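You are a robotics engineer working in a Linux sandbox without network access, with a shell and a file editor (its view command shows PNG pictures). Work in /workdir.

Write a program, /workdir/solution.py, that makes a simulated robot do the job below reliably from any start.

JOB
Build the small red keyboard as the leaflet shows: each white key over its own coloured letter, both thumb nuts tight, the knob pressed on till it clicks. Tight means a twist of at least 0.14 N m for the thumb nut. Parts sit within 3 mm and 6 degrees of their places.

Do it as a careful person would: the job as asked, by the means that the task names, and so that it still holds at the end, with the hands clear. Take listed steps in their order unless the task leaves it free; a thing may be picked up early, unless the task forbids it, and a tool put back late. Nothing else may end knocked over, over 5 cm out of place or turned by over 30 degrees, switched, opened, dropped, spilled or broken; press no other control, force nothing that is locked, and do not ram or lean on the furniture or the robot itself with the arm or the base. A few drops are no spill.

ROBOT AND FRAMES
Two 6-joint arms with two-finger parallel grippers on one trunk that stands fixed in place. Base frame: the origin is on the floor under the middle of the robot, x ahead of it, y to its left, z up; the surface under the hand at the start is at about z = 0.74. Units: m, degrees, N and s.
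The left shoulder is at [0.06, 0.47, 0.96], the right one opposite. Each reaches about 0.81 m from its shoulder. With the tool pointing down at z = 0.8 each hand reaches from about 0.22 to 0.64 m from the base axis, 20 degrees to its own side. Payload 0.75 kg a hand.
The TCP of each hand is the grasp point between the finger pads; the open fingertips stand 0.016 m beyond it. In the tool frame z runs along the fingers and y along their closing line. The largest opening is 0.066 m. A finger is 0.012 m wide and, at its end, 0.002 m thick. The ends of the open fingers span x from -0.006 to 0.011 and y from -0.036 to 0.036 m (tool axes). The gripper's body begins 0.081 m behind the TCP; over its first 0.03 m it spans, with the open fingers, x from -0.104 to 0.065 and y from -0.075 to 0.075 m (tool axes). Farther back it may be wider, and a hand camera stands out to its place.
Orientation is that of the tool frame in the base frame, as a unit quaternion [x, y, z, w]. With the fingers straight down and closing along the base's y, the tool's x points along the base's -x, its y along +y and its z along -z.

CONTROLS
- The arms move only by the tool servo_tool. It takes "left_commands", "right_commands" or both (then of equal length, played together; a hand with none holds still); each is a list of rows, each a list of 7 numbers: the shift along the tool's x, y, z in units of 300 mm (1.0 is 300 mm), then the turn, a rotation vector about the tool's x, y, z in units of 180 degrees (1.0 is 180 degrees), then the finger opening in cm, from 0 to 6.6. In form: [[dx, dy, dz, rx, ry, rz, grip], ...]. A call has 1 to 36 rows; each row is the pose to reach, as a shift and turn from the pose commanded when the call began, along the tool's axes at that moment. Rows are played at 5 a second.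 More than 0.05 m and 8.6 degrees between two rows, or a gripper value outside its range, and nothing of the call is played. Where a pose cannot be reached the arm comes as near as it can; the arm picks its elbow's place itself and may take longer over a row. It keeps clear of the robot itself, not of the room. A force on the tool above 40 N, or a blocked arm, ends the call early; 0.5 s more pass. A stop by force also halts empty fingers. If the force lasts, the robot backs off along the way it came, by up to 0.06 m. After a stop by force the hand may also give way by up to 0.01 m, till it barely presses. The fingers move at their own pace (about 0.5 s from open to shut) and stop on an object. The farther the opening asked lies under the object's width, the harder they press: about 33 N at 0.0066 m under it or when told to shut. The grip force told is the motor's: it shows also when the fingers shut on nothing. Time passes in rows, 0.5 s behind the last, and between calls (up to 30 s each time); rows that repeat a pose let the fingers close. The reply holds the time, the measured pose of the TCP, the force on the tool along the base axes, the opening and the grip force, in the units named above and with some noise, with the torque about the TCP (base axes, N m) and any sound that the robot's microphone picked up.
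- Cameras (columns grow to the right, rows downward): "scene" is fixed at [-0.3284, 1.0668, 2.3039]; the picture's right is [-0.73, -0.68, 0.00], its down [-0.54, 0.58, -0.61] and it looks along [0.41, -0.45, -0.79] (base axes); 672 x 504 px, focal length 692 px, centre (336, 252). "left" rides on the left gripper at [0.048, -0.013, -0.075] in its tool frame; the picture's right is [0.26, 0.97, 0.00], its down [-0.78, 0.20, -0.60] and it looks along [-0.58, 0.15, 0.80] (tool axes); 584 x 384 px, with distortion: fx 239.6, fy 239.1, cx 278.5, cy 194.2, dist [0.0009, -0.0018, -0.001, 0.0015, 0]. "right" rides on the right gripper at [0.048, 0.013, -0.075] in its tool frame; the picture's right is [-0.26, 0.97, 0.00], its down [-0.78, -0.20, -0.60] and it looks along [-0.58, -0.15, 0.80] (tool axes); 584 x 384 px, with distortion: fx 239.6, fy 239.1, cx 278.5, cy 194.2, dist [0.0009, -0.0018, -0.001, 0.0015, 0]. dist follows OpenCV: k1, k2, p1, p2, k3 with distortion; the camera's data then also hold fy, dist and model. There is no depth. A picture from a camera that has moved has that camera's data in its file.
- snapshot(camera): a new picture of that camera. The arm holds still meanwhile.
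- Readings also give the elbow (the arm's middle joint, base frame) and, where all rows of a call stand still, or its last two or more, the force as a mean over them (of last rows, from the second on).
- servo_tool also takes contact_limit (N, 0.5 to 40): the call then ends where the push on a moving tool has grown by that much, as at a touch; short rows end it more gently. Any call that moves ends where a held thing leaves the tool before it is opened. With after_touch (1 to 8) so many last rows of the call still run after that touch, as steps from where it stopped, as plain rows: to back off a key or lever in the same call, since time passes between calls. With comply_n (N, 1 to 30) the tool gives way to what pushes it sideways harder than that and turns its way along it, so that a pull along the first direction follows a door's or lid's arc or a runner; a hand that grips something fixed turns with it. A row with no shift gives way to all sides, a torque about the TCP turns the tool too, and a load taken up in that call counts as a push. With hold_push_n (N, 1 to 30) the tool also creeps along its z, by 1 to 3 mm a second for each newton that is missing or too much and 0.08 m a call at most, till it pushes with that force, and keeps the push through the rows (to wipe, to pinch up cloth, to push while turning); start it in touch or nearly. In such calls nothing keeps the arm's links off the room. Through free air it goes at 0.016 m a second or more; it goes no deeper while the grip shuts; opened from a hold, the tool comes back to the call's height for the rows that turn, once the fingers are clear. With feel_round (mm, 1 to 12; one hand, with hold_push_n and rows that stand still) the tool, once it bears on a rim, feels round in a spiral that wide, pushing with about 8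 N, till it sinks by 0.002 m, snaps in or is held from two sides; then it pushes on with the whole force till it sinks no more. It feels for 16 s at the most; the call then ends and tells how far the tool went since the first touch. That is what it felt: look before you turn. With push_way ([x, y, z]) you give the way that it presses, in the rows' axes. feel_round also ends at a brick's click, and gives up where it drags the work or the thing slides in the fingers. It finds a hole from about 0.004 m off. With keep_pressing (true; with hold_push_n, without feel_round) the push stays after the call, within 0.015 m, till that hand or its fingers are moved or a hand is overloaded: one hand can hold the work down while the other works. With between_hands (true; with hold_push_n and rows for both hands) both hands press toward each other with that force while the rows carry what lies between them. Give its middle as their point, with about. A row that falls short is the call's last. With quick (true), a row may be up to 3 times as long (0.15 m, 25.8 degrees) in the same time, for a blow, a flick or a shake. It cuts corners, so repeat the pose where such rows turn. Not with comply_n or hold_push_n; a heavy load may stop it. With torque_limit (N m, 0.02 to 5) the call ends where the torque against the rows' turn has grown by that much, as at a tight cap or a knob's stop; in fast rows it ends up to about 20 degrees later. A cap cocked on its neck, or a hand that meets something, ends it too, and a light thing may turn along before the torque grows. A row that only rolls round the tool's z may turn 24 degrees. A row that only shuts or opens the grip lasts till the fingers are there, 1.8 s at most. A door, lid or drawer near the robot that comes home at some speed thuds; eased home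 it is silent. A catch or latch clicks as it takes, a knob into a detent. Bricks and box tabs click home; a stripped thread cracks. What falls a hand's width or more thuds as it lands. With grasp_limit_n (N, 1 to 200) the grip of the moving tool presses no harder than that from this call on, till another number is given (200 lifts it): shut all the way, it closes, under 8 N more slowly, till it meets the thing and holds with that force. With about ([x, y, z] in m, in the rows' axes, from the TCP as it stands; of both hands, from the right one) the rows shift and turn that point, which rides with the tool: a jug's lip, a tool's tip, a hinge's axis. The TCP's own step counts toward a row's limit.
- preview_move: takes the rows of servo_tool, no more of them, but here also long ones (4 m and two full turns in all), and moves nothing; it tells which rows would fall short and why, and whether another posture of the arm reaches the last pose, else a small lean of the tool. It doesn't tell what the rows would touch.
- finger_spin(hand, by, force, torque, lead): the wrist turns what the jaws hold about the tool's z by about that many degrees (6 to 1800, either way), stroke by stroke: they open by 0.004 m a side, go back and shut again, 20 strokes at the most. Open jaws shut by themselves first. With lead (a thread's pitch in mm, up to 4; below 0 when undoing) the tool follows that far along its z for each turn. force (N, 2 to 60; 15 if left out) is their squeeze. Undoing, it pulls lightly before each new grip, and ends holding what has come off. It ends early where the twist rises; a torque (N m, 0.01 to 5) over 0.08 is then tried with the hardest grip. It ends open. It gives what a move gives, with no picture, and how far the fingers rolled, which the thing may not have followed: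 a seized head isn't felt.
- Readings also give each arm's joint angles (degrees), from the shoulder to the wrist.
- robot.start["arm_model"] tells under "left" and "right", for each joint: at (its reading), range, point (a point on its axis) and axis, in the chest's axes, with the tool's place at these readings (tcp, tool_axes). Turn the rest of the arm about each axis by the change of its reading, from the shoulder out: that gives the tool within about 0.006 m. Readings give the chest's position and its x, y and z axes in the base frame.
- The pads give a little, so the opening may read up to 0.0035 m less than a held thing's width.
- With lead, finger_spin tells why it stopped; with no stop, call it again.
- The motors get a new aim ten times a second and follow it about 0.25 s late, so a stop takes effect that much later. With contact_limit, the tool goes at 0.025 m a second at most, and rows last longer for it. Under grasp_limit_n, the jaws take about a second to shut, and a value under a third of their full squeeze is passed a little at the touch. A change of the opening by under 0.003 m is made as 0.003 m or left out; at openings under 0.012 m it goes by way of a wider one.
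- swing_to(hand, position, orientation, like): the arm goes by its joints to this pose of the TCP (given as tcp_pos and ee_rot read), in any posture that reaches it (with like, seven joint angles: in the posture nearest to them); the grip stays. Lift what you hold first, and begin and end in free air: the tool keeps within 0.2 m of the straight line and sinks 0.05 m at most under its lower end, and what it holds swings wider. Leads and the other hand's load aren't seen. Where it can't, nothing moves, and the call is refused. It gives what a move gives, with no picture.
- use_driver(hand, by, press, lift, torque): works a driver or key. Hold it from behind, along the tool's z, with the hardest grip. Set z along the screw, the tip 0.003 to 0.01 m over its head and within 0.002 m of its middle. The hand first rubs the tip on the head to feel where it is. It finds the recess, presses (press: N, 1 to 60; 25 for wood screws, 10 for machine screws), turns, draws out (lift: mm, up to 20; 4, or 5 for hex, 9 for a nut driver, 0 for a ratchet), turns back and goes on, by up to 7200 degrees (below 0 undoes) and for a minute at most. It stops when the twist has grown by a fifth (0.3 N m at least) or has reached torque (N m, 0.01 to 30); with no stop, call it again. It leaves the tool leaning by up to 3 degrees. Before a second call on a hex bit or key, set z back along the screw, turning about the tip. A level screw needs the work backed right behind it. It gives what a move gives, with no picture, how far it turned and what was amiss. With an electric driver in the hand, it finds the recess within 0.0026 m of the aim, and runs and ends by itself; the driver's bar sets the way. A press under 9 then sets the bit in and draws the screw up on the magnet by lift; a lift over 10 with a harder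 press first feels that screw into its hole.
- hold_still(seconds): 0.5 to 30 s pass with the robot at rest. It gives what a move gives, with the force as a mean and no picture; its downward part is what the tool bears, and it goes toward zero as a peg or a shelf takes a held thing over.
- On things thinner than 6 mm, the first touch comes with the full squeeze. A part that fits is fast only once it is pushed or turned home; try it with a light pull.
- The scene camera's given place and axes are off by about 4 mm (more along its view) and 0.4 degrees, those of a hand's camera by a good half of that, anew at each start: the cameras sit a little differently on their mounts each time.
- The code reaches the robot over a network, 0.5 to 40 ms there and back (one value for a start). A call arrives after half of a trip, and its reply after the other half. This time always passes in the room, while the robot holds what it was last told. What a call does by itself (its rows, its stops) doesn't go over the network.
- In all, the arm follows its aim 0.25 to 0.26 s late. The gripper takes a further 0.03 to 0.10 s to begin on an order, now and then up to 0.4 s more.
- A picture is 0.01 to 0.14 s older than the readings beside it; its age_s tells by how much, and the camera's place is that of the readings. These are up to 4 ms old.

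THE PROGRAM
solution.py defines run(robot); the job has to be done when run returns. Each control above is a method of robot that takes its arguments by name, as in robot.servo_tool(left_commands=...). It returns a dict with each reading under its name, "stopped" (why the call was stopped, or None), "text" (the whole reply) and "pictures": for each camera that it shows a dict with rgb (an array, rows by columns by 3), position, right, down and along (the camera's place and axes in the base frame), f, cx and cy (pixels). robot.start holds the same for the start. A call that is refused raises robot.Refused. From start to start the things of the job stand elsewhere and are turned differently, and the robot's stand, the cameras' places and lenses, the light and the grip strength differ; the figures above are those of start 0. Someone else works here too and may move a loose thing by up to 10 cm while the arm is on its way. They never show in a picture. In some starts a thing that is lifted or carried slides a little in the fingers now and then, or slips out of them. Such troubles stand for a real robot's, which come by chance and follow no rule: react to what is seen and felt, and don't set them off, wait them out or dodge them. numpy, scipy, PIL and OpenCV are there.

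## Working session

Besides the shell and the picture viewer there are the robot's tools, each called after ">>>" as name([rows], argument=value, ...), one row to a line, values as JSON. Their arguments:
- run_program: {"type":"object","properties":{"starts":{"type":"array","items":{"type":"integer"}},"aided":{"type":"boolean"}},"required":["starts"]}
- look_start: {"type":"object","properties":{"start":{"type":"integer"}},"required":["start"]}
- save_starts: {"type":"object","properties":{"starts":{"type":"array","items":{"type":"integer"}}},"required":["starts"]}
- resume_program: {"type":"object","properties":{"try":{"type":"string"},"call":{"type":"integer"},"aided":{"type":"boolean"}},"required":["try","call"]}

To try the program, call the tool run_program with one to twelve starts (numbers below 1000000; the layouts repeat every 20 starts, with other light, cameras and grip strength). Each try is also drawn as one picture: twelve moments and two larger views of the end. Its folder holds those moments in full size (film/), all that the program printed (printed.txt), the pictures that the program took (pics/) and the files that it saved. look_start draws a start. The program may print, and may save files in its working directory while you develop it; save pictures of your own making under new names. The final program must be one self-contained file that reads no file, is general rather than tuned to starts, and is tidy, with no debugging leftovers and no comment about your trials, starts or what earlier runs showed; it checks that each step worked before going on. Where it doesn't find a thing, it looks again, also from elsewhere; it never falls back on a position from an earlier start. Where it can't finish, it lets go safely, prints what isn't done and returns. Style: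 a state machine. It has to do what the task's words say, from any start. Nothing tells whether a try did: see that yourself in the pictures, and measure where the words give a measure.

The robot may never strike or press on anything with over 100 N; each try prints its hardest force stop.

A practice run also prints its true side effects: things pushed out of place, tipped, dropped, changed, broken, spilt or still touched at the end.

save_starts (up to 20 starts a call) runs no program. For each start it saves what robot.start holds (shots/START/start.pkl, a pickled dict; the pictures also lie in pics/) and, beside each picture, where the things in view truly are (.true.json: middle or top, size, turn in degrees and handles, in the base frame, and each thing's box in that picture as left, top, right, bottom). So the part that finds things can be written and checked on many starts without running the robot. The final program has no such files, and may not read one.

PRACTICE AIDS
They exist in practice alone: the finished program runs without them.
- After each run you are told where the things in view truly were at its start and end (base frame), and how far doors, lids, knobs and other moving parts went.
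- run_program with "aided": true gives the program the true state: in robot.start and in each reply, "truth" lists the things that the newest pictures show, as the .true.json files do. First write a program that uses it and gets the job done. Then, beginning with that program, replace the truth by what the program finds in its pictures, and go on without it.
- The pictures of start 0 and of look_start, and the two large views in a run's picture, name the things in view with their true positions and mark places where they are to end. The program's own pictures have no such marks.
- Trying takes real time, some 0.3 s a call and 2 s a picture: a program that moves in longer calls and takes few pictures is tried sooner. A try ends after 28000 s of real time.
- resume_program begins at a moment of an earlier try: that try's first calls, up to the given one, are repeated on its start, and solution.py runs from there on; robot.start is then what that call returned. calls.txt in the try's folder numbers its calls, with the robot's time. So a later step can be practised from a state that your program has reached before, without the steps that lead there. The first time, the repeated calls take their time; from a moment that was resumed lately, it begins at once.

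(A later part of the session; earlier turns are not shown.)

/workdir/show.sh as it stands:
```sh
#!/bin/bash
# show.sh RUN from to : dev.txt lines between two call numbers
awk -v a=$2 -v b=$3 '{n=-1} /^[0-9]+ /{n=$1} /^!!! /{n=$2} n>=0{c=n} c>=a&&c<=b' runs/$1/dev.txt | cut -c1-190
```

View /workdir/v/a.png

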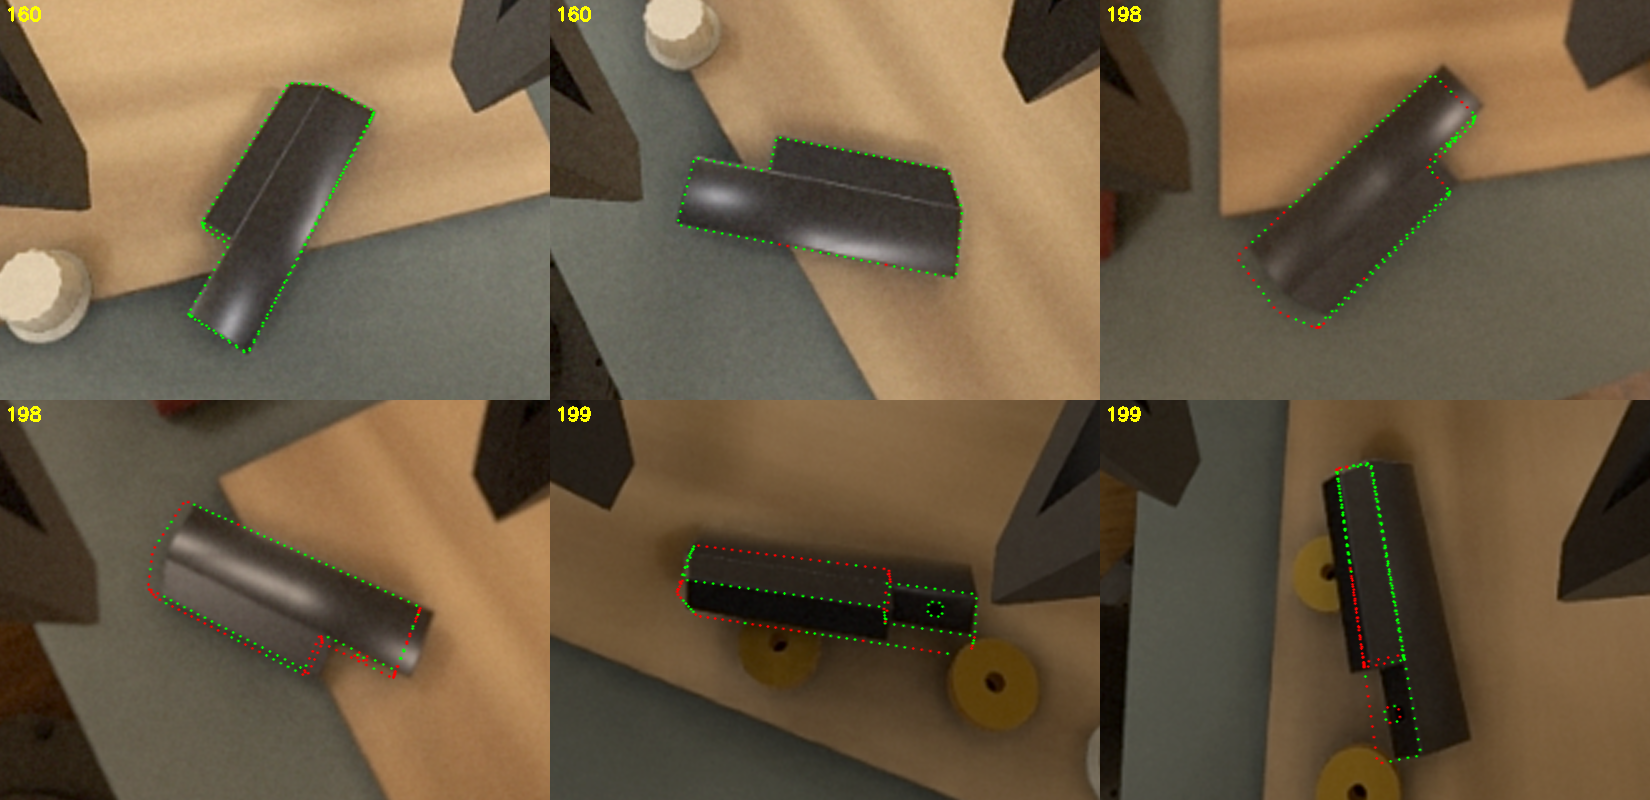

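```bash
cd /workdir && ./show.sh 034_start185 505 556 | cut -c1-170; for s in 196 162 161 164; do echo "=== $s"; grep -h '!!!\|closer\|examined\|DROP\|no plan\|forgot \[.' runs/034_start$s/dev.txt | grep -v 'forgot \[\]' | awk '/DROP/{n=NR} {a[NR]=$0} END{for(i=n;i<=NR && i<n+24;i++) print a[i]}' | cut -c1-130; done
```

```text
509 PICK
    [513] hover 0.65/143 [ 0.  -1.8  0.2  0.4 -1.1 -1.7]
    settle 2 calls 0.76
    gap 19.0 at [ 0.3 -0.7 -0.5  0.1  0.1 -0. ]
518 HAND_OVER
    [523] see_load 0.84/97 [ 2.8  3.8  1.3  0.5 -2.1  0.8]
    held True [-3.6  1.9  2.   2.1  0.8  0.5]
    [526] hand_over 0.51/113 [-3.9  0.6  3.9 -1.8  1.4  2.7]
!!! 529 hand_over: the fingers have not closed on the part
529 RECOVER
531 HAND_OVER
    [535] see_load 0.85/88 [-0.7 -0.9 -0.2  0.2 -0.3 -1.6]
    held True [-2.2  1.8  1.3  2.3 -0.8  0.7]
    [538] hand_over 0.41/86 [-2.6  0.9  3.8 -1.7 -0.2  2.7]
!!! 541 hand_over: the fingers have not closed on the part
541 RECOVER
543 HAND_OVER
    [547] see_load 0.85/86 [-0.8 -0.3 -0.1  0.  -0.1 -2. ]
    held True [-1.2  1.7  0.6  2.4 -2.7  0.8]
    [550] hand_over 0.50/105 [-2.1  3.5  5.4 -4.6 -0.2  2.6]
!!! 553 hand_over: the fingers have not closed on the part
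553 RECOVER
555 HAND_OVER
    [559] see_load 0.86/88 [-0.1 -0.4 -0.  -0.  -0.  -0.1]
    held True [-0.8  1.7  0.5  2.4 -2.8  0.7]
    [562] hand_over 0.42/85 [-1.7 -3.6  4.3 -1.9 -0.4  2.7]
=== 196
    DROP black [358.4  31.6 827.9]
!!! 866 pick: the part has slipped from the fingers
    examined black 0.21 [458.5 -78.  774. ] tilt 179
    examined black 0.35 [469.6 152.  749.3] tilt 89
    examined black 0.27 [368.1  26.5 770.5] tilt 180
    examined black 0.35 [377.5 149.9 741. ] tilt 89
    closer 16 [] missing ['black']
    examined black 0.34 [373.4  27.8 754.1] tilt 90
    examined black 0.55 [375.6  -6.7 772.4] tilt 17
    examined black 0.07 [265.3  16.6 740.1] tilt 90
    examined black 0.25 [419.8 140.9 753.6] tilt 3
    examined black 0.41 [373.2  28.4 753.2] tilt 85
    closer 17 [('black', [376, -7, 772], 17), ('black', [373, 28, 753], 84)] missing []
    examined black 0.39 [373.3  27.9 753.7] tilt 89
    examined black 0.46 [431.6 235.4 802.3] tilt 3
    examined black 0.24 [404.1 421.1 768.1] tilt 90
    examined black 0.28 [452.  414.9 790. ] tilt 180
    examined black 0.01 [276.  407.9 750.8] tilt 179
    closer 17 [('black', [432, 235, 802], 2)] missing []
    examined black 0.48 [428.3 236.  789.8] tilt 5
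!!! 1140 pick: the fingers have not closed on the part
    examined black 0.69 [434.  237.4 771.6] tilt 7
    no plan black [434.  237.4 771.6]
    no plan black [434.  237.4 771.6]
=== 162
    DROP black [354.3  29.7 848.6]
!!! 936 pick: the part has slipped from the fingers
    examined black 0.36 [463.3  61.2 751.3] tilt 86
    examined black 0.29 [403.9 170.9 794.5] tilt 1
    examined black 0.07 [243.7   1.9 743.1] tilt 90
    examined black 0.36 [463.5  61.3 751.4] tilt 84
    examined black 0.32 [404.9 171.  790.7] tilt 4
    examined black 0.06 [247.5  -0.3 741.1] tilt 90
    closer 15 [] missing ['black', 'black']
    examined black 0.21 [429.  323.5 785.6] tilt 176
    examined black 0.05 [423.9 251.6 798.3] tilt 2
    examined black 0.30 [458.5  97.5 784.8] tilt 168
    examined black 0.23 [336.   49.9 749.4] tilt 90
    examined black 0.09 [404.9 354.  791.4] tilt 90
    examined black 0.73 [438.  200.3 781.4] tilt 6
    closer 16 [('black', [438, 200, 781], 5)] missing ['black']
!!! 1094 pick: the fingers have not closed on the part
    no plan black [438.7 200.3 776. ]
!!! 1096 black key 4: no way to grip it
    examined black 0.18 [528.  242.5 800.8] tilt 171
    examined black 0.02 [427.4 252.  793.7] tilt 2
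    examined black 0.39 [453.  201.1 794. ] tilt 179
    examined black 0.56 [442.6 175.  763.8] tilt 174
    examined black 0.18 [528.2 240.3 799.9] tilt 171
=== 161
    DROP nut [313.1 -14.2 804.2]
!!! 1154 pick: the part has slipped from the fingers
    closer 17 [('nut', [311, 18, 754], 0)] missing []
!!! 1258 run_down: the nut does not come to a stop
!!! 1318 run_down: the nut does not come to a stop
!!! 1380 run_down: the nut does not come to a stop
!!! 1446 run_down: the nut does not come to a stop
!!! 1506 run_down: the nut does not come to a stop
!!! 1565 run_down: the nut does not come to a stop
!!! 1623 run_down: the nut does not come to a stop
!!! 1681 run_down: the nut does not come to a stop
!!! 1740 run_down: the nut does not come to a stop
!!! 1797 run_down: the nut does not come to a stop
!!! 1863 run_down: the nut does not come to a stop
!!! 1924 run_down: the nut does not come to a stop
!!! 1994 run_down: the nut does not come to a stop
!!! 1997 Not done: right thumb nut, knob
=== 164
    DROP nut [376.9   1.3 822.4]
!!! 1215 pick: the part has slipped from the fingers
    closer 17 [('nut', [414, -6, 751], 0)] missing []
!!! 1331 run_down: the nut does not come to a stop
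!!! 1405 run_down: the nut does not come to a stop
!!! 1474 run_down: the nut does not come to a stop
!!! 1537 run_down: the nut does not come to a stop
!!! 1605 run_down: the nut does not come to a stop
!!! 1676 run_down: the nut does not come to a stop
!!! 1745 run_down: the nut does not come to a stop
!!! 1815 run_down: the nut does not come to a stop
!!! 1878 run_down: the nut does not come to a stop
!!! 1937 run_down: the nut does not come to a stop
!!! 1996 run_down: the nut does not come to a stop
!!! 2054 run_down: the nut does not come to a stop
!!! 2057 Not done: right thumb nut, knob
```

```bash
cd /workdir; wc -l src/*.py; cat mkd.sh; cat ed.py; ls runs | tail -15
```

```text
   109 src/10_geometry.py
   127 src/20_shapes.py
    98 src/25_parts.py
   179 src/40_vision.py
   108 src/45_search.py
   208 src/47_detect.py
   259 src/50_arm.py
    45 src/55_calibration.py
   236 src/60_bench.py
   239 src/70_planner.py
   468 src/80_builder.py
  2076 total
#!/bin/bash
# development build; optional argument: a saved state to resume from; ONLY="'rail','nut'" limits the steps
cd /workdir; R=None; [ -n "$1" ] && R="'$1'"; O=None; [ -n "$ONLY" ] && O="($ONLY,)"; (cat src/[0-9]*.py; sed "s#RESUME_PATH#$R#; s#ONLY_KINDS#$O#; s#DROP_SHARE#${DROPS:-0}#" x_dev.py) > solution.py; python -c "import ast;ast.parse(open('solution.py').read())"; python -m pyflakes solution.py 2>/dev/null | head
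def sub(p,a,b):
    p='/workdir/'+(p if p.startswith('x_') else 'src/'+p); s=open(p).read(); assert s.count(a)==1,(p,a,s.count(a)); open(p,'w').write(s.replace(a,b))
def between(p,a,b,new):
    """replace from the start of a up to (not including) b"""
    p='/workdir/'+(p if p.startswith('x_') else 'src/'+p); s=open(p).read(); assert s.count(a)==1,(p,a,s.count(a)); i=s.index(a); j=s.index(b,i+1) if b else len(s); open(p,'w').write(s[:i]+new+s[j:])
033_start192
033_start193
033_start197
034_start160
034_start161
034_start162
034_start164
034_start183
034_start185
034_start191
034_start194
034_start195
034_start196
034_start198
034_start199
```

```bash
cd /workdir; cat src/80_builder.py | sed -n 1,420p
```

```text
# ---------------------------------------------------------------------------
# The job, as a state machine: each state is a method that gives the next one.
# ---------------------------------------------------------------------------

class Step:
    """A part's seat in the case's frame and the holes that lead it there.

    At `over` the seat the holes are just clear of their pins; the fingertips have to stay `tips` over it.
    """

    def __init__(self, name, kind, seat, holes, over, tips=0.0):
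        self.name, self.kind, self.seat, self.holes, self.over, self.tips = name, kind, seat, holes, over, tips


STEPS = (
    [Step(f'white key {note}', note, shift(x, -20, BED), [(sum(TAILS[note]) / 2, 56.5, 0), (0, -35.5, 0)], 22.5, 22)
     for note, x in WHITE_PLACES.items()]
    + [Step(f'black key {number}', 'black', shift(x, 5, BED), [(0, 31.5, 0), (0, -26.5, 0)], 22.5, 22.5)
       for number, x in enumerate(BLACK_PLACES, 1)]
    + [Step('rail', 'rail', shift(0, PIN_ROW, DECK) @ turn(Z, 90), [(0, STUD_SPAN, 0), (0, -STUD_SPAN, 0)], 26, 13)]
    + [Step(f'{side} thumb nut', 'nut', shift(x, PIN_ROW, DECK + 14), [(0, 0, 0)], 11.3)
       for side, x in (('left', -STUD_SPAN), ('right', STUD_SPAN))]
    + [Step('knob', 'knob', shift(*SHAFT, 39.5), [(0, 0, 0)], 11.3)])

PADS = shift(z=12)
ON_PINS = stiffness([0.2, 0.3, 4], [3, 0.4, 0.25])
WOUND_BACK, STROKE, THREAD, ROUND_NUT = 125.0, 285.0, 5.0, 40.0
TIGHT, TIGHT_MARGIN, TOO_TIGHT, TIGHTENINGS = 0.14, 0.03, 0.45, 5
ENTRY, SLOT_AIMS = 8.0, ((-1.0, 0.4), (-0.4, 0.8), (-1.4, 0.2), (0.3, 0.4))
TROUBLES_PER_STEP, SEARCHES = 14, 6


class Builder:
    def __init__(self, robot):
        self.bench, self.steps = Bench(robot), list(STEPS)
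        self.mishaps = (Trouble, robot.Refused, ValueError, cv2.error)
        self.part = self.plan = self.origin = self.focus = self.yaw = self.picture = None
        self.failed, self.unsure = [], []
        self.troubles = self.misses = self.searches = self.rounds = 0
        self.resume = self.calibrate

    def run(self):
        state = self.calibrate
        while state:
            try:
                state = state()
            except self.mishaps as trouble:
                self.troubles += 1
                print(f'{state.__name__}: {trouble}')
                state = self.recover if self.troubles < TROUBLES_PER_STEP + 4 else self.give_up
        undone = [f'{step.name} (on, but not found tight)' for step in self.unsure] + [step.name for step in self.steps]
        print('Not done: ' + ', '.join(undone) if undone else 'The keyboard is built.')

    @property
    def step(self):
        return self.steps[0]

    # Getting to know the bench

    def calibrate(self):
        bench = self.bench
        if not bench.sightings:
            bench.sight_case(bench.left.look())
        for arm in bench.arms:
            for picture in bench.tour(arm, CASE_VIEWS[arm.side]):
                bench.sight_case(picture)
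            if sum(sighting.picture.arm is arm for sighting in bench.sightings) < 2:
                raise Trouble(f'the {arm.side} camera does not make out the case')
        self.resume = self.survey
        return self.survey

    def survey(self):
        bench = self.bench
        areas = bench.side_areas(0)
        bench.sight_keys(areas)
        bench.take_stock(areas)
        bench.find_boards(areas)
        bench.look_closer(areas)
        self.resume = self.draw_near
        return self.draw_near

    def draw_near(self):
        """Pull the case by its front lip if the left arm cannot get over its far stud."""
        bench, arm = self.bench, self.bench.left
        far_stud = shift(STUD_SPAN, PIN_ROW, 100) @ DOWN
        pull = next((pull for pull in range(44) if arm.chain.spare_reach(bench.case.pose @ shift(y=-pull) @ far_stud) > 22), 44)
        self.resume = self.choose
        if pull:
            lip = bench.case.pose @ shift(0, -93.35, BED + 1.5) @ turn(Z, 180) @ DOWN @ shift(*-TIP)
            arm.opening = 24
            bench.travel(arm, shift(z=30) @ lip)
            arm.settle(shift(z=8) @ lip, [TIP], 1)
            arm.move(lip, pace=3, learn=0)
            arm.grip(0)
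            arm.move(shift(*-pull * bench.case.pose[:3, 1]) @ lip, pace=3, learn=0)
            arm.relax()
            arm.grip(20)
            bench.find_case_again()
        return self.choose

    def search(self):
        """Look for missing parts: near where one was last, then everywhere, and again from other sides."""
        bench = self.bench
        if self.searches == SEARCHES:
            print(f'{self.step.name}: not found')
            return self.finish
        yaw = (0, 60, -60)[self.searches // 2]
        if self.searches % 2 == 0 and self.focus is not None:
            areas = [bench.area_round(self.focus, yaw)]
        else:
            areas = bench.side_areas(yaw)
            bench.find_boards(areas)
            areas.append(bench.area_round(bench.case.middle, yaw))
        self.searches += 1
        for area in areas:
            bench.revise(*area)
        bench.look_closer([(pictures, centre + up * Z, span) for pictures, centre, span in areas for up in (0, 27, 42)])
        return self.choose

    # Fetching a part

    def plan_for(self, part):
        return Planner(self.bench, part, self.step.seat, self.failed).best()

    def from_seat(self):
        """From the part's middle to where that is to be."""
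        return self.part.middle - apply(self.bench.case.pose @ self.step.seat, self.part.body.centre)

    def choose(self):
        """Take the next part; one that lies on the case comes before others of its kind."""
        if not self.steps or self.troubles >= TROUBLES_PER_STEP:
            return self.finish
        parts = [thing for thing in self.bench.loose if thing.kind == self.step.kind]
        parts = list(filter(self.bench.on_case, parts)) or parts
        for self.part in sorted(parts, key=lambda part: (part is not self.part, -part.middle[1])):
            if np.linalg.norm(self.from_seat() * (1, 1, 0.4 if self.step.kind == 'nut' else 1)) < 4:
                return self.find_nut if self.step.kind == 'nut' else self.check
            self.plan = self.plan_for(self.part)
            if self.plan:
                return self.inspect
        if not parts:
            return self.search
        print(f'{self.step.name}: no way to grip it')
        return self.forget_part()

    def forget_part(self):
        self.focus, self.resume = self.part.middle, self.choose
        self.bench.things.remove(self.part)
        return self.search

    def inspect(self):
        """Look at the part from near by, and plan anew from what is seen."""
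        bench, part = self.bench, self.part
        pictures, found = bench.examine(self.plan.arm, part, 175)
        if found.score < BELIEVABLE:
            bench.doubted.append(part)
            return self.forget_part()
        part.pose = found.pose
        for other in bench.loose:
            if other is not part and np.linalg.norm(other.middle - part.middle) < 90:
                found = best_reading(pictures, other, bench.scene(other), bench.ground, False)
                other.pose = found.pose if found.score > 0.5 else other.pose
        self.plan = self.plan_for(part)
        return self.pick if self.plan else self.choose

    def pick(self):
        bench, part, arm, grasp = self.bench, self.part, self.plan.arm, self.plan.grasp
        part.pose = part.pose @ self.plan.symmetry
        tips = apply(part.pose @ grasp.tool, TIP)
        clear = Relief(bench.case.middle, bench.scene()).highest(tips, grasp.opening / 2 + 12) - tips[2] + 5
        arm.opening = grasp.opening
        bench.travel(arm, shift(z=max(clear + 12, HOVER)) @ part.pose @ grasp.tool)
        found = fit_part([arm.look()], part.kind, part.pose, bench.scene(part), stiffness([3, 3, 1], [0.7, 0.7, 1.5]))
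        if found.score < 0.3:
            bench.rise(arm)
            self.failed.append(grasp)
            return self.forget_part()
        part.pose = found.pose
        goal = part.pose @ grasp.tool
        self.failed.append(grasp)
        arm.settle(shift(z=clear) @ goal, [TIP], 0.7)
        arm.move(goal, pace=3, learn=0.8)
        if arm.tool[2, 3] > goal[2, 3] + 1.5:
            arm.move(goal, pace=1, learn=0)
        if arm.tool[2, 3] > goal[2, 3] + 3:
            raise Trouble('the fingers do not get down beside the part')
        self.close_on_part(arm, grasp)
        self.failed.pop()
        self.origin, self.misses, self.searches = part.pose, 0, 0
        arm.move(shift(z=clear + 5) @ arm.tool, pace=6)
        return self.carry_on()

    def close_on_part(self, arm, grasp):
        arm.grip(0, grasp_limit_n=200)
        if not -4 < arm.gap - grasp.width < 7:
            raise Trouble('the fingers have not closed on the part')
        arm.load, arm.held = self.part, inverse(grasp.tool)
        arm.held[[0, 2], 3] = (inverse(arm.tool) @ self.part.pose)[[0, 2], 3]

    def carry_on(self):
        return self.align if self.plan.rest is None else self.hand_over if self.plan.onward else self.set_down

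    def see_load(self, arm):
        """Find from a new picture how the part sits in the fingers; tells whether it could be made out."""
        picture, part = arm.look(), arm.load
        self.picture, leeway = picture, stiffness([3, 0.7, 3], [2, 1 if part.kind == 'knob' else 4, 1.2])

        def fitted(along=0.0, deeper=0.0, pitch=0.0):
            in_pads = shift(along, 0, deeper) @ turn(Y, pitch) @ inverse(PADS) @ arm.held
            return fit([picture], part.body, picture.tool @ PADS @ in_pads, carried(leeway, in_pads), self.bench.scene(part), 20)

        found = fitted()
        if found.score < 0.68:
            slid = [fitted(*slide) for slide in product((-8, 0, 8), (0, 6), range(-40, 41, 10))]
            found = max([found] + slid, key=lambda other: other.score * min(1, other.extent / 25) + 0.05 * (other is found))
        if found.score > 0.5:
            arm.held, part.pose = inverse(picture.tool) @ found.pose, found.pose
        return found.score > 0.5

    def let_go(self, arm, slack):
        arm.load = None
        arm.grip(arm.gap + 2 * slack)

    def hand_over(self):
        """Hold the part out in the air, and take it by its top with the other hand."""
        bench, part, onward = self.bench, self.part, self.plan.onward
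        giver, taker, grasp = self.plan.arm, onward.arm, onward.grasp
        bench.travel(giver, self.plan.rest @ self.plan.grasp.tool)
        self.see_load(giver)
        taker.opening = grasp.opening
        taker.move(part.pose @ grasp.tool @ shift(z=-BACK_OFF))
        found = fit([taker.look()], part.body, part.pose, stiffness(4, 2), [(finger_body(giver.gap), giver.tool)], 20)
        if found.score < 0.4:
            raise Trouble('the part is not to be seen in the other hand')
        taker.move(found.pose @ grasp.tool @ shift(z=-25), pace=6)
        taker.move(found.pose @ grasp.tool, pace=3, learn=0)
        part.pose = found.pose
        self.close_on_part(taker, grasp)
        self.plan, self.origin, self.misses = onward, onward.rest, 0
        self.let_go(giver, 7)
        bench.get_clear(giver)
        return self.set_down

    def set_down(self):
        """Lay the held part down, with the fingertips clear of the ground."""
        bench, arm, part, rest = self.bench, self.plan.arm, self.part, self.plan.rest
        planned = rest @ self.plan.grasp.tool
        bench.travel(arm, bench.raised(arm, planned, HOVER + 10))
        self.see_load(arm)
        goal = rest @ inverse(arm.held) if arm.reaches(rest @ inverse(arm.held)) else planned
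        lowest = apply(goal, np.vstack([apply(arm.held, part.body.corners), TIP + 2 * Z]))[:, 2].min()
        goal = shift(z=apply(rest, part.body.corners)[:, 2].min() - lowest + 0.3) @ goal
        arm.move(bench.raised(arm, goal, 25), pace=8)
        with suppress(Stopped):
            arm.move(goal, pace=3, learn=0)
        self.let_go(arm, (self.plan.grasp.opening - self.plan.grasp.width) / 2)
        part.pose, self.troubles = rest, self.troubles + 1
        arm.move(bench.raised(arm, arm.tool, part.top - apply(arm.tool, TIP)[2] + 8), pace=5)
        return self.choose

    # Building a part in

    def goal(self, height):
        """The tool's pose that holds the part so far over its seat; each try aims a little otherwise at a narrow slot."""
        arm = self.bench.left
        aim = SLOT_AIMS[self.misses] if self.step.kind == 'black' and height > ENTRY else (0, 0)
        T = self.bench.case.pose @ shift(*aim, height) @ self.step.seat
        if self.step.kind in ROUND:
            T = T @ turn(Z, self.yaw)
        return T @ inverse(arm.held)

    def align(self):
        """Bring the held part to rest just over its pins."""
        bench, arm, step = self.bench, self.bench.left, self.step
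        if step.kind in ROUND:
            self.yaw = 0.0
            T = self.goal(step.over)
            self.yaw = wrapped(heading(arm.rolled(T, WOUND_BACK if step.kind == 'nut' else 55)[:3, 0]) - heading(T[:3, 0]))
        bench.travel(arm, self.goal(step.over + 14))
        if not self.see_load(arm) or degrees_between(arm.held[:3, 2], -Z) > (7 if step.kind in ROUND else 12):
            raise Trouble('the part does not sit in the fingers as it should')
        if not bench.follow_case(self.picture):
            bench.find_case_again()
            raise Trouble('the case was not where it had been')
        arm.settle(self.goal(step.over), apply(arm.held, step.holes), 0.45)
        return {'nut': self.thread, 'knob': self.press}.get(step.kind, self.insert)

    def off_seat(self, height=0.0):
        """How far the worst of the part's holes is beside and above a place over its seat."""
        seat = self.bench.case.pose @ shift(z=height) @ self.step.seat
        off = apply(self.part.pose, self.step.holes) - apply(seat, self.step.holes)
        return np.linalg.norm(off[:, :2], axis=1).max(), off[:, 2].max()

    def seen_on_pins(self, height, within):
        return self.see_load(self.bench.left) and max(self.off_seat(height)) < within

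    def withdraw(self):
        arm = self.bench.left
        arm.move(self.bench.raised(arm, arm.tool, 25), pace=6)
        return self.check

    def insert(self):
        arm = self.bench.left
        height = max(1.0, self.step.tips - apply(inverse(arm.held), TIP)[2])
        arm.move(self.goal(self.step.over - ENTRY), pace=1.6, learn=0)
        if self.off_seat(self.step.over - ENTRY)[1] > 2.5:
            raise Trouble('the part has not found its way in')
        arm.move(self.goal(height), pace=1.6, learn=0)
        if not self.seen_on_pins(height, 3.5):
            raise Trouble('the part has not gone onto its pins')
        self.let_go(arm, 3)
        self.part.pose = self.bench.case.pose @ self.step.seat
        return self.withdraw

    def seen_in_seat(self, within):
        """Look at a slant whether the part sits on its pins, at most so far over its seat."""
        bench, arm, part = self.bench, self.bench.left, self.part
        arm.opening = FULLY_OPEN
        for yaw in (-60, 50, -90) if part.kind in NOTES + ('black',) else (0, 50, -50):
            picture = bench.look_at(arm, apply(bench.case.pose @ self.step.seat, part.body.centre), yaw, -15, 170)
            bench.follow_case(picture)
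            found = fit([picture], part.body, bench.case.pose @ self.step.seat, ON_PINS, bench.scene(part), 14)
            part.pose = found.pose
            if found.score > 0.55 and self.off_seat()[0] < 3 and -3 < self.off_seat()[1] < within:
                return True
        self.troubles += 1
        print(f'{self.step.name}: not seen in its seat')
        return False

    def check(self):
        if not self.seen_in_seat(2.5 if self.step.kind in ROUND else 4.2):
            return self.forget_part()
        self.part.seat = self.steps.pop(0).seat
        self.bench.place_case(self.bench.case.pose)
        self.failed, self.resume = [], self.choose
        self.troubles = self.searches = self.rounds = 0
        return self.choose

    def press(self):
        """Push the knob onto its shaft till it clicks."""
        arm = self.bench.left
        arm.move(self.goal(6.5), pace=1, learn=0)
        clicked = any(self.off_seat()[0] < 4 and arm.push(force) for force in (10, 16, 22))
        arm.relax()
        self.see_load(arm)
        if self.off_seat()[0] > 4 or (not clicked and self.off_seat()[1] > 1.5):
            raise Trouble('the knob has not clicked')
        self.let_go(arm, 6)
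        return self.withdraw

    # The thumb nuts

    def round_nut(self, roll, deeper=0.0):
        """The tool's pose round the nut on its stud, with the nut so far from the tool's axis toward the pads' middle."""
        nut = self.bench.case.pose @ self.step.seat
        return self.bench.left.rolled(nut @ shift(z=6) @ DOWN @ shift(*-TIP), roll) @ shift(x=-deeper)

    def get_round_nut(self, roll, deeper):
        """Wind the open fingers to a reading of the last joint and centre them on the nut, clear of the rail."""
        arm, goal = self.bench.left, self.round_nut(roll, deeper)
        for _ in range(3):
            if arm.tool[2, 3] < goal[2, 3] - 3:
                arm.nudge(shift(z=goal[2, 3] - arm.tool[2, 3]) @ arm.tool)
        arm.roll_to(roll)
        for within in (1.7, 2.6, 2.9, 3.2, 3.5, 3.8):
            if np.linalg.norm(apply(arm.tool, TIP) - apply(goal, TIP)) < within:
                return
            arm.nudge(goal)
        raise Trouble('the fingers do not come to rest round the nut')

    def stroke(self, start, deeper, degrees, pace, torque):
        """Grip the nut with the last joint at start, turn it and let go; tells whether the twist rose by so much."""
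        arm = self.bench.left
        self.get_round_nut(start, deeper)
        arm.grip(0)
        stopped = arm.gap > 17 and not arm.roll(degrees, pace, torque_limit=torque)
        if arm.gap < 17:
            raise Trouble('the nut is not between the fingers')
        arm.grip(ROUND_NUT)
        return stopped

    def thread(self):
        """Set the nut on its stud and give it the first turn, in which it finds the thread."""
        arm = self.bench.left
        arm.move(self.goal(THREAD - 1), pace=1, learn=0)
        arm.roll(STROKE, 8.2, torque_limit=0.1)
        if not self.seen_on_pins(THREAD - 0.5, 2.4):
            arm.roll_to(WOUND_BACK)
            raise Trouble('the nut has not found its thread')
        arm.load, self.part.seat, self.resume = None, self.step.seat, self.find_nut
        arm.grip(ROUND_NUT)
        return self.run_down

    def find_nut(self):
        """Look whether the nut is on its stud, and bring the open fingers round it again."""
        arm = self.bench.left
        self.bench.find_case_again()
        if not self.seen_in_seat(THREAD + 3):
            return self.forget_part()
        self.part.seat, self.resume = self.step.seat, self.find_nut
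        goal, arm.opening = self.round_nut(WOUND_BACK), ROUND_NUT
        self.bench.travel(arm, shift(z=30) @ goal)
        arm.settle(shift(z=17) @ goal, [TIP], 0.8)
        arm.move(goal, pace=3, learn=0)
        return self.run_down

    def run_down(self):
        """Spin the nut down its stud till the twist rises."""
        if not any(self.stroke(WOUND_BACK, 0, STROKE, 8.2, 0.07) for _ in range(11)):
            raise Trouble('the nut does not come to a stop')
        return self.tighten

    def tighten(self):
        """Turn the nut in short strokes till the pads slip, and try its twist.

        The hand springs back after a stop, so a plain stroke comes last.
        """
        self.bench.follow_case(self.bench.left.look())
        for start in (-110, -70, -30, 10):
            self.stroke(start, 2.5, 15, 1.5, TOO_TIGHT)
```

```bash
cd /workdir; cat src/80_builder.py | sed -n 420,470p; cat src/60_bench.py
```

```text
            self.stroke(start, 2.5, 15, 1.5, TOO_TIGHT)
        twist, self.rounds = TIGHT + TIGHT_MARGIN / 2 ** self.rounds, self.rounds + 1
        if not any(self.stroke(start, 2.5, 24, 1.5, twist) for start in (50, 85)):
            if self.rounds < TIGHTENINGS:
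                raise Trouble('the nut is not tight yet')
            self.unsure += [self.step] * (self.step not in self.unsure)
        self.stroke(120, 2.5, 12, 1.5, TOO_TIGHT)
        return self.withdraw

    # Ending

    def recover(self):
        """After a trouble: get clear, and go on with what is still in the hand or look what has become of it."""
        bench, giving_up = self.bench, self.troubles >= TROUBLES_PER_STEP
        for arm in sorted(bench.arms, key=lambda arm: arm.load is not None):
            lost = arm.load and arm.gap < EMPTY_GAP
            if lost or (not arm.load and arm.opening == 0):
                self.let_go(arm, 5)
            bench.get_clear(arm)
            if lost and np.linalg.norm(self.from_seat()[:2]) < 30:
                return self.find_nut if self.step.kind == 'nut' else self.check
            if lost:
                return self.forget_part()
            if arm.load:
                self.misses += 1
                if self.misses >= len(SLOT_AIMS) or giving_up:
                    self.plan.rest, self.plan.onward = self.origin, None
                return self.carry_on()
        return self.finish if giving_up else self.resume

    def give_up(self):
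        """Lower what a hand still holds onto what is under it, let go and get clear."""
        bench = self.bench
        for arm in bench.arms:
            with suppress(*self.mishaps):
                if arm.load:
                    under = Relief(bench.case.middle, bench.scene(arm.load) + scene_of(bench.boards))
                    arm.move(shift(z=under.highest(arm.load.middle, 40) - arm.load.bottom + 2) @ arm.tool, pace=4, learn=0)
            with suppress(*self.mishaps):
                self.let_go(arm, 5)
                bench.rise(arm)

    def finish(self):
        for arm in self.bench.arms:
            self.bench.park(arm)


def run(robot):
    Builder(robot).run()
# ---------------------------------------------------------------------------
# The bench: what is known to lie where, and how the hands get about over it.
# ---------------------------------------------------------------------------

TIP = np.array([0, 0, 16.0])
PALM = np.array([(x, y, z) for x in np.linspace(-104, 65, 8) for y in np.linspace(-75, 75, 7) for z in (-81,)]
                + rectangle(-104, 65, -75, 75, -110) + rectangle(-104, 65, -75, 75, -140) + rectangle(25, 65, -35, 35, -60))
KIT = Counter(NOTES + ('black',) * 5 + ('rail', 'nut', 'nut', 'knob'))

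# Views: a point in the case's frame, the hand's yaw and tilt, and the camera's distance.
CASE_VIEWS = {
    'left': [((0, -20), 0, 5, 260), ((0, -20), 30, 15, 230), ((-20, 0), 65, 20, 200), ((0, -20), 0, 30, 190),
             ((0, -20), -20, -20, 190), ((20, 0), -80, -10, 200), ((0, 0), -60, 30, 190), ((-50, -40), 0, 0, 160),
             ((50, -40), 0, 0, 160)],
    'right': [((40, -20), 60, -20, 340), ((40, -20), 100, -20, 320), ((70, -30), 70, -40, 260), ((70, -30), 20, -10, 340)]}
SIDE_POINTS = np.array([(200, -70), (200, 60), (315, 70), (430, 60), (430, -70), (315, -70)])
ROLLED_VIEWS = [((300, 10), *wish) for wish in ((-60, 25, 200), (70, -20, 190), (150, 10, 200), (0, -20, 160))]


class Bench:
    def __init__(self, robot):
        self.left, self.right = self.arms = Arm(robot, 'left'), Arm(robot, 'right')
        self.case = Thing('case', shift(420, self.left.tool[1, 3], TABLE) @ turn(Z, -90))
        self.things, self.boards, self.sightings, self.doubted = [], [], [], []

    @property
    def loose(self):
        return [thing for thing in self.things if thing.seat is None]

    def other(self, arm):
        return self.right if arm is self.left else self.left

    def scene(self, without=None):
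        return scene_of(thing for thing in self.things + [self.case] if thing is not without)

    def place_case(self, T):
        self.case.pose = T
        for thing in self.things:
            thing.pose = thing.pose if thing.seat is None else T @ thing.seat

    def on_boards(self, points):
        inside = np.zeros(points.shape[:-1], bool)
        for board in self.boards:
            inside |= (np.abs(apply(inverse(board.pose), points)[..., :2]) < board.body.high[:2]).all(-1)
        return inside

    def on_case(self, thing):
        return (np.abs(apply(inverse(self.case.pose), thing.middle)[:2]) < self.case.body.high[:2]).all()

    def ground(self, point):
        return TABLE + BOARD * (self.on_boards(point) or not self.boards)

    # Getting about

    def overreach(self, poses):
        """How far the palm gets into the room behind the kit, where the leaflet leans."""
        points = apply_each(poses.reshape(-1, 4, 4), PALM)
        return (points[..., 0] - self.case.pose[0, 3] - 120 - 0.3 * (points[..., 2] - TABLE)).max(1).clip(0)

    def lacking_height(self, arm, T):
        """How far the hand at T, with its load, is under the height at which it clears everything."""
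        points = np.vstack([PALM, TIP] + ([apply(arm.held, arm.load.body.corners)] if arm.load else []))
        highest = max(thing.top for thing in self.things + [self.case] if thing not in (self.left.load, self.right.load))
        return highest + 30 - apply(T, points)[:, 2].min()

    def raised(self, arm, T, height):
        """A pose so much higher, drawn in as far as the arm's reach asks."""
        T = shift(z=max(0.0, height)) @ T
        return shift(*unit(T[:3, 3] - arm.chain.shoulder) * min(0.0, 1.2 * (arm.chain.spare_reach(T) - 6))) @ T

    def rise(self, arm):
        if self.lacking_height(arm, arm.tool) > 10:
            arm.move(self.raised(arm, arm.tool, self.lacking_height(arm, arm.tool) + 3), pace=12)

    def get_clear(self, arm):
        """Go up from the table, or back from what the other hand holds."""
        if self.other(arm).load and apart(arm.tool, self.other(arm).tool)[0] < 130:
            arm.move(arm.tool @ shift(z=-BACK_OFF), pace=6)
        self.rise(arm)

    def park(self, arm):
        side = np.sign(arm.chain.shoulder[1])
        if side * arm.tool[1, 3] < 380:
            self.cross(arm, shift(340, 430 * side, 950) @ DOWN)

    def cross(self, arm, T):
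        """Go up, over everything, and down to a pose."""
        self.rise(arm)
        halfway = pose(between(arm.tool, T, 0.5), T[:3, 3]) if arm.tool[:3, 2] @ T[:3, 2] < 0.9 else T
        height = max(self.lacking_height(arm, T), self.lacking_height(arm, halfway))
        arm.move(self.raised(arm, T, height), pace=24 if arm.load else 32)
        if height > 2:
            arm.move(T, pace=12)

    def travel(self, arm, T):
        """Go to a pose, with the other arm out of the way."""
        if abs(T[1, 3] - self.other(arm).tool[1, 3]) < 450:
            self.park(self.other(arm))
        self.cross(arm, T)

    # Looking

    def view(self, arm, target, yaw=0.0, tilt=0.0, distance=180.0):
        """The viewpoint on a target that is nearest to the wished one and safe to reach; or None."""
        changes = product(range(-180, 180, 20), range(-50, 31, 10), (1, 1.25, 1.5))
        for more_yaw, more_tilt, farther in sorted(changes, key=lambda c: abs(c[0]) / 30 + abs(c[1]) / 10 + 6 * c[2]):
            T = arm.viewpoint(target, yaw + more_yaw, tilt + more_tilt, distance * farther)
            if (-50 < tilt + more_tilt < 35 and arm.chain.spare_reach(T) > 7 and self.lacking_height(arm, T) < 10
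                    and not self.overreach(T) and arm.posture(T) is not None):
                return T
        return None

    def look_at(self, arm, target, *wish):
        """A picture of a target; from where the hand is, if it can get to no better place."""
        T = self.view(arm, target, *wish)
        if T is not None:
            self.travel(arm, T)
        return arm.look()

    def tour(self, arm, views):
        for point, *wish in views:
            yield self.look_at(arm, apply(self.case.pose, (*point, 18)), *wish)

    def nearest_arm(self, point):
        return min(self.arms, key=lambda arm: np.linalg.norm(arm.chain.shoulder - point))

    def sight_case(self, picture):
        """Search a picture for the case, and let what is found improve the calibration."""
        first = not self.sightings
        found = None if first else find_case(picture, [self.case.pose])
        found = found or find_case(picture, level_guesses([picture], self.case, *((200, 32) if first else (60, 8))))
        found = found or find_case(picture, aim_guesses(picture, self.case.pose))
        if found:
            self.case.pose = found.pose if first else self.case.pose
            self.sightings = calibrate(self.arms, self.sightings + [Sighting(picture, self.case, found)])

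    def sight_keys(self, areas):
        """Let the white keys, which lie far from the case, improve the calibration."""
        pictures = [picture for area in areas for picture in area[0]]
        keys, sightings = detect(areas, NOTES, [self.case], self.ground), []
        for key in keys:
            others = scene_of(thing for thing in keys + [self.case] if thing is not key)
            for picture in best_views(pictures, key.body, key.pose, 7):
                found = fit([picture], key.body, key.pose, stiffness(6, 2), others, 14)
                sightings += [Sighting(picture, key, found)] * int(found.score > 0.7 and found.extent > 45)
        calibrate(self.arms, self.sightings + sightings)
        for picture in pictures:
            picture.arm.placed(picture)

    def side_areas(self, yaw):
        """Pictures of the table on both sides of the case."""
        areas = []
        for arm, side in zip(self.arms, (-1, 1)):
            views = [(point, yaw, 10, 220) for point in SIDE_POINTS * (side, 1)] + ROLLED_VIEWS * (side > 0)
            areas.append((list(self.tour(arm, views)), apply(self.case.pose, (320 * side, 0, BOARD)), 220))
        return areas

    def area_round(self, point, yaw):
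        """Pictures of the surroundings of a point."""
        arm, centre = self.nearest_arm(point), np.r_[point[:2], TABLE + BOARD]
        return [self.look_at(arm, centre + (x, y, 10), yaw + more, 10, 220)
                for x, y, more in ((-50, 0, 0), (40, 60, 30), (40, -60, -30))], centre, 150

    def find_boards(self, areas):
        boards = []
        for pictures, centre, _ in areas:
            board = Thing('board', levelled(pose(self.case.pose, centre)))
            fits = [fit(pictures, board.body, T, stiffness([10, 10, 1], [0.3, 0.3, 3]), self.scene(), 12)
                    for T in level_guesses(pictures, board, 100, 28)]
            best = max(fits, key=lambda found: found.score)
            boards += [Thing('board', levelled(best.pose))] * int(best.score > 0.4)
        self.boards = max(boards, self.boards, key=len)

    def missing(self):
        return list((KIT - Counter(thing.kind for thing in self.things)).elements())

    def take_stock(self, areas):
        self.things += detect(areas, self.missing(), self.things + [self.case], self.ground)

    def examine(self, arm, part, distance):
        """Pictures of a part from near by, and its fit in them; in doubt it is searched for anew, however it lies."""
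        arm.opening, pictures = FULLY_OPEN, []
        for yaw, tilt in ((0, 5), (70, 15)):
            pictures.append(self.look_at(arm, part.middle, yaw, tilt, distance))
            found = best_reading(pictures, part, self.scene(part), self.ground, True)
            if (found.score > (CONVINCING if part.kind in ROUND else 0.55) and upright(found.pose)
                    and sunk(Thing(part.kind, found.pose), self.ground) < 4):
                return pictures, found
        others = [thing for thing in self.things + [self.case] if thing is not part]
        spot = np.r_[part.middle[:2], max(part.bottom, self.ground(part.middle))]
        rivals = [rival for rival, _ in suspects([(pictures, spot, 30)], [part.kind], others, self.ground, True)]
        return pictures, max([found] + rivals, key=lambda one: one.score + 0.06 * ((one is found) + upright(one.pose)))

    def look_closer(self, areas):
        """Examine what may be the missing parts, however they lie, and take the most convincing for each."""
        def promise(option):
            return option[0].score - 0.1 * sum(map(option[1].overlaps, self.doubted))

        for kind in self.missing():
            options = suspects(areas, [kind], self.things + [self.case], self.ground, True)
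            examined, best = [], Fit(None, score=BELIEVABLE)
            for reading, suspect in sorted(options, key=promise, reverse=True):
                if reading.score > FAINT and best.score < PLAIN and len(examined) < 4 and not any(map(suspect.overlaps, examined)):
                    found = self.examine(self.nearest_arm(suspect.middle), suspect, 200)[1]
                    self.doubted += [suspect] * int(found.score < PLAIN)
                    examined, best = examined + [suspect], max(best, found, key=lambda one: one.score)
            if best.pose is not None:
                self.things.append(Thing(kind, best.pose))

    def revise(self, pictures, centre, span):
        """Refit the loose parts round a point, and forget those that are not where they were."""
        for thing in [thing for thing in self.loose if np.linalg.norm(thing.middle - centre) < span]:
            found = best_reading(pictures, thing, self.scene(thing), self.ground, False)
            if found.score > BELIEVABLE:
                thing.pose = found.pose
            elif found.extent > 12:
                self.things.remove(thing)

    def follow_case(self, picture):
        """Refit the case, with what is built into it, in a near picture; tells whether it is where it was."""
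        built = [piece.moved(thing.seat) for thing in self.things if thing.seat is not None for piece in thing.body.pieces]
        found = fit([picture], Body(self.case.body.pieces + built), levelled(self.case.pose),
                    stiffness([2, 2, 1], [0.05, 0.05, 0.7]), scene_of(self.loose), 8)
        if found.score > 0.55:
            self.place_case(found.pose)
        return found.score > 0.55

    def find_case_again(self):
        for view in CASE_VIEWS['left'][:3]:
            picture, = self.tour(self.left, [view])
            found = find_case(picture, level_guesses([picture], self.case, 120, 32), self.scene(self.case))
            if found:
                return self.place_case(levelled(found.pose))
        raise Trouble('the case is not to be seen')
```

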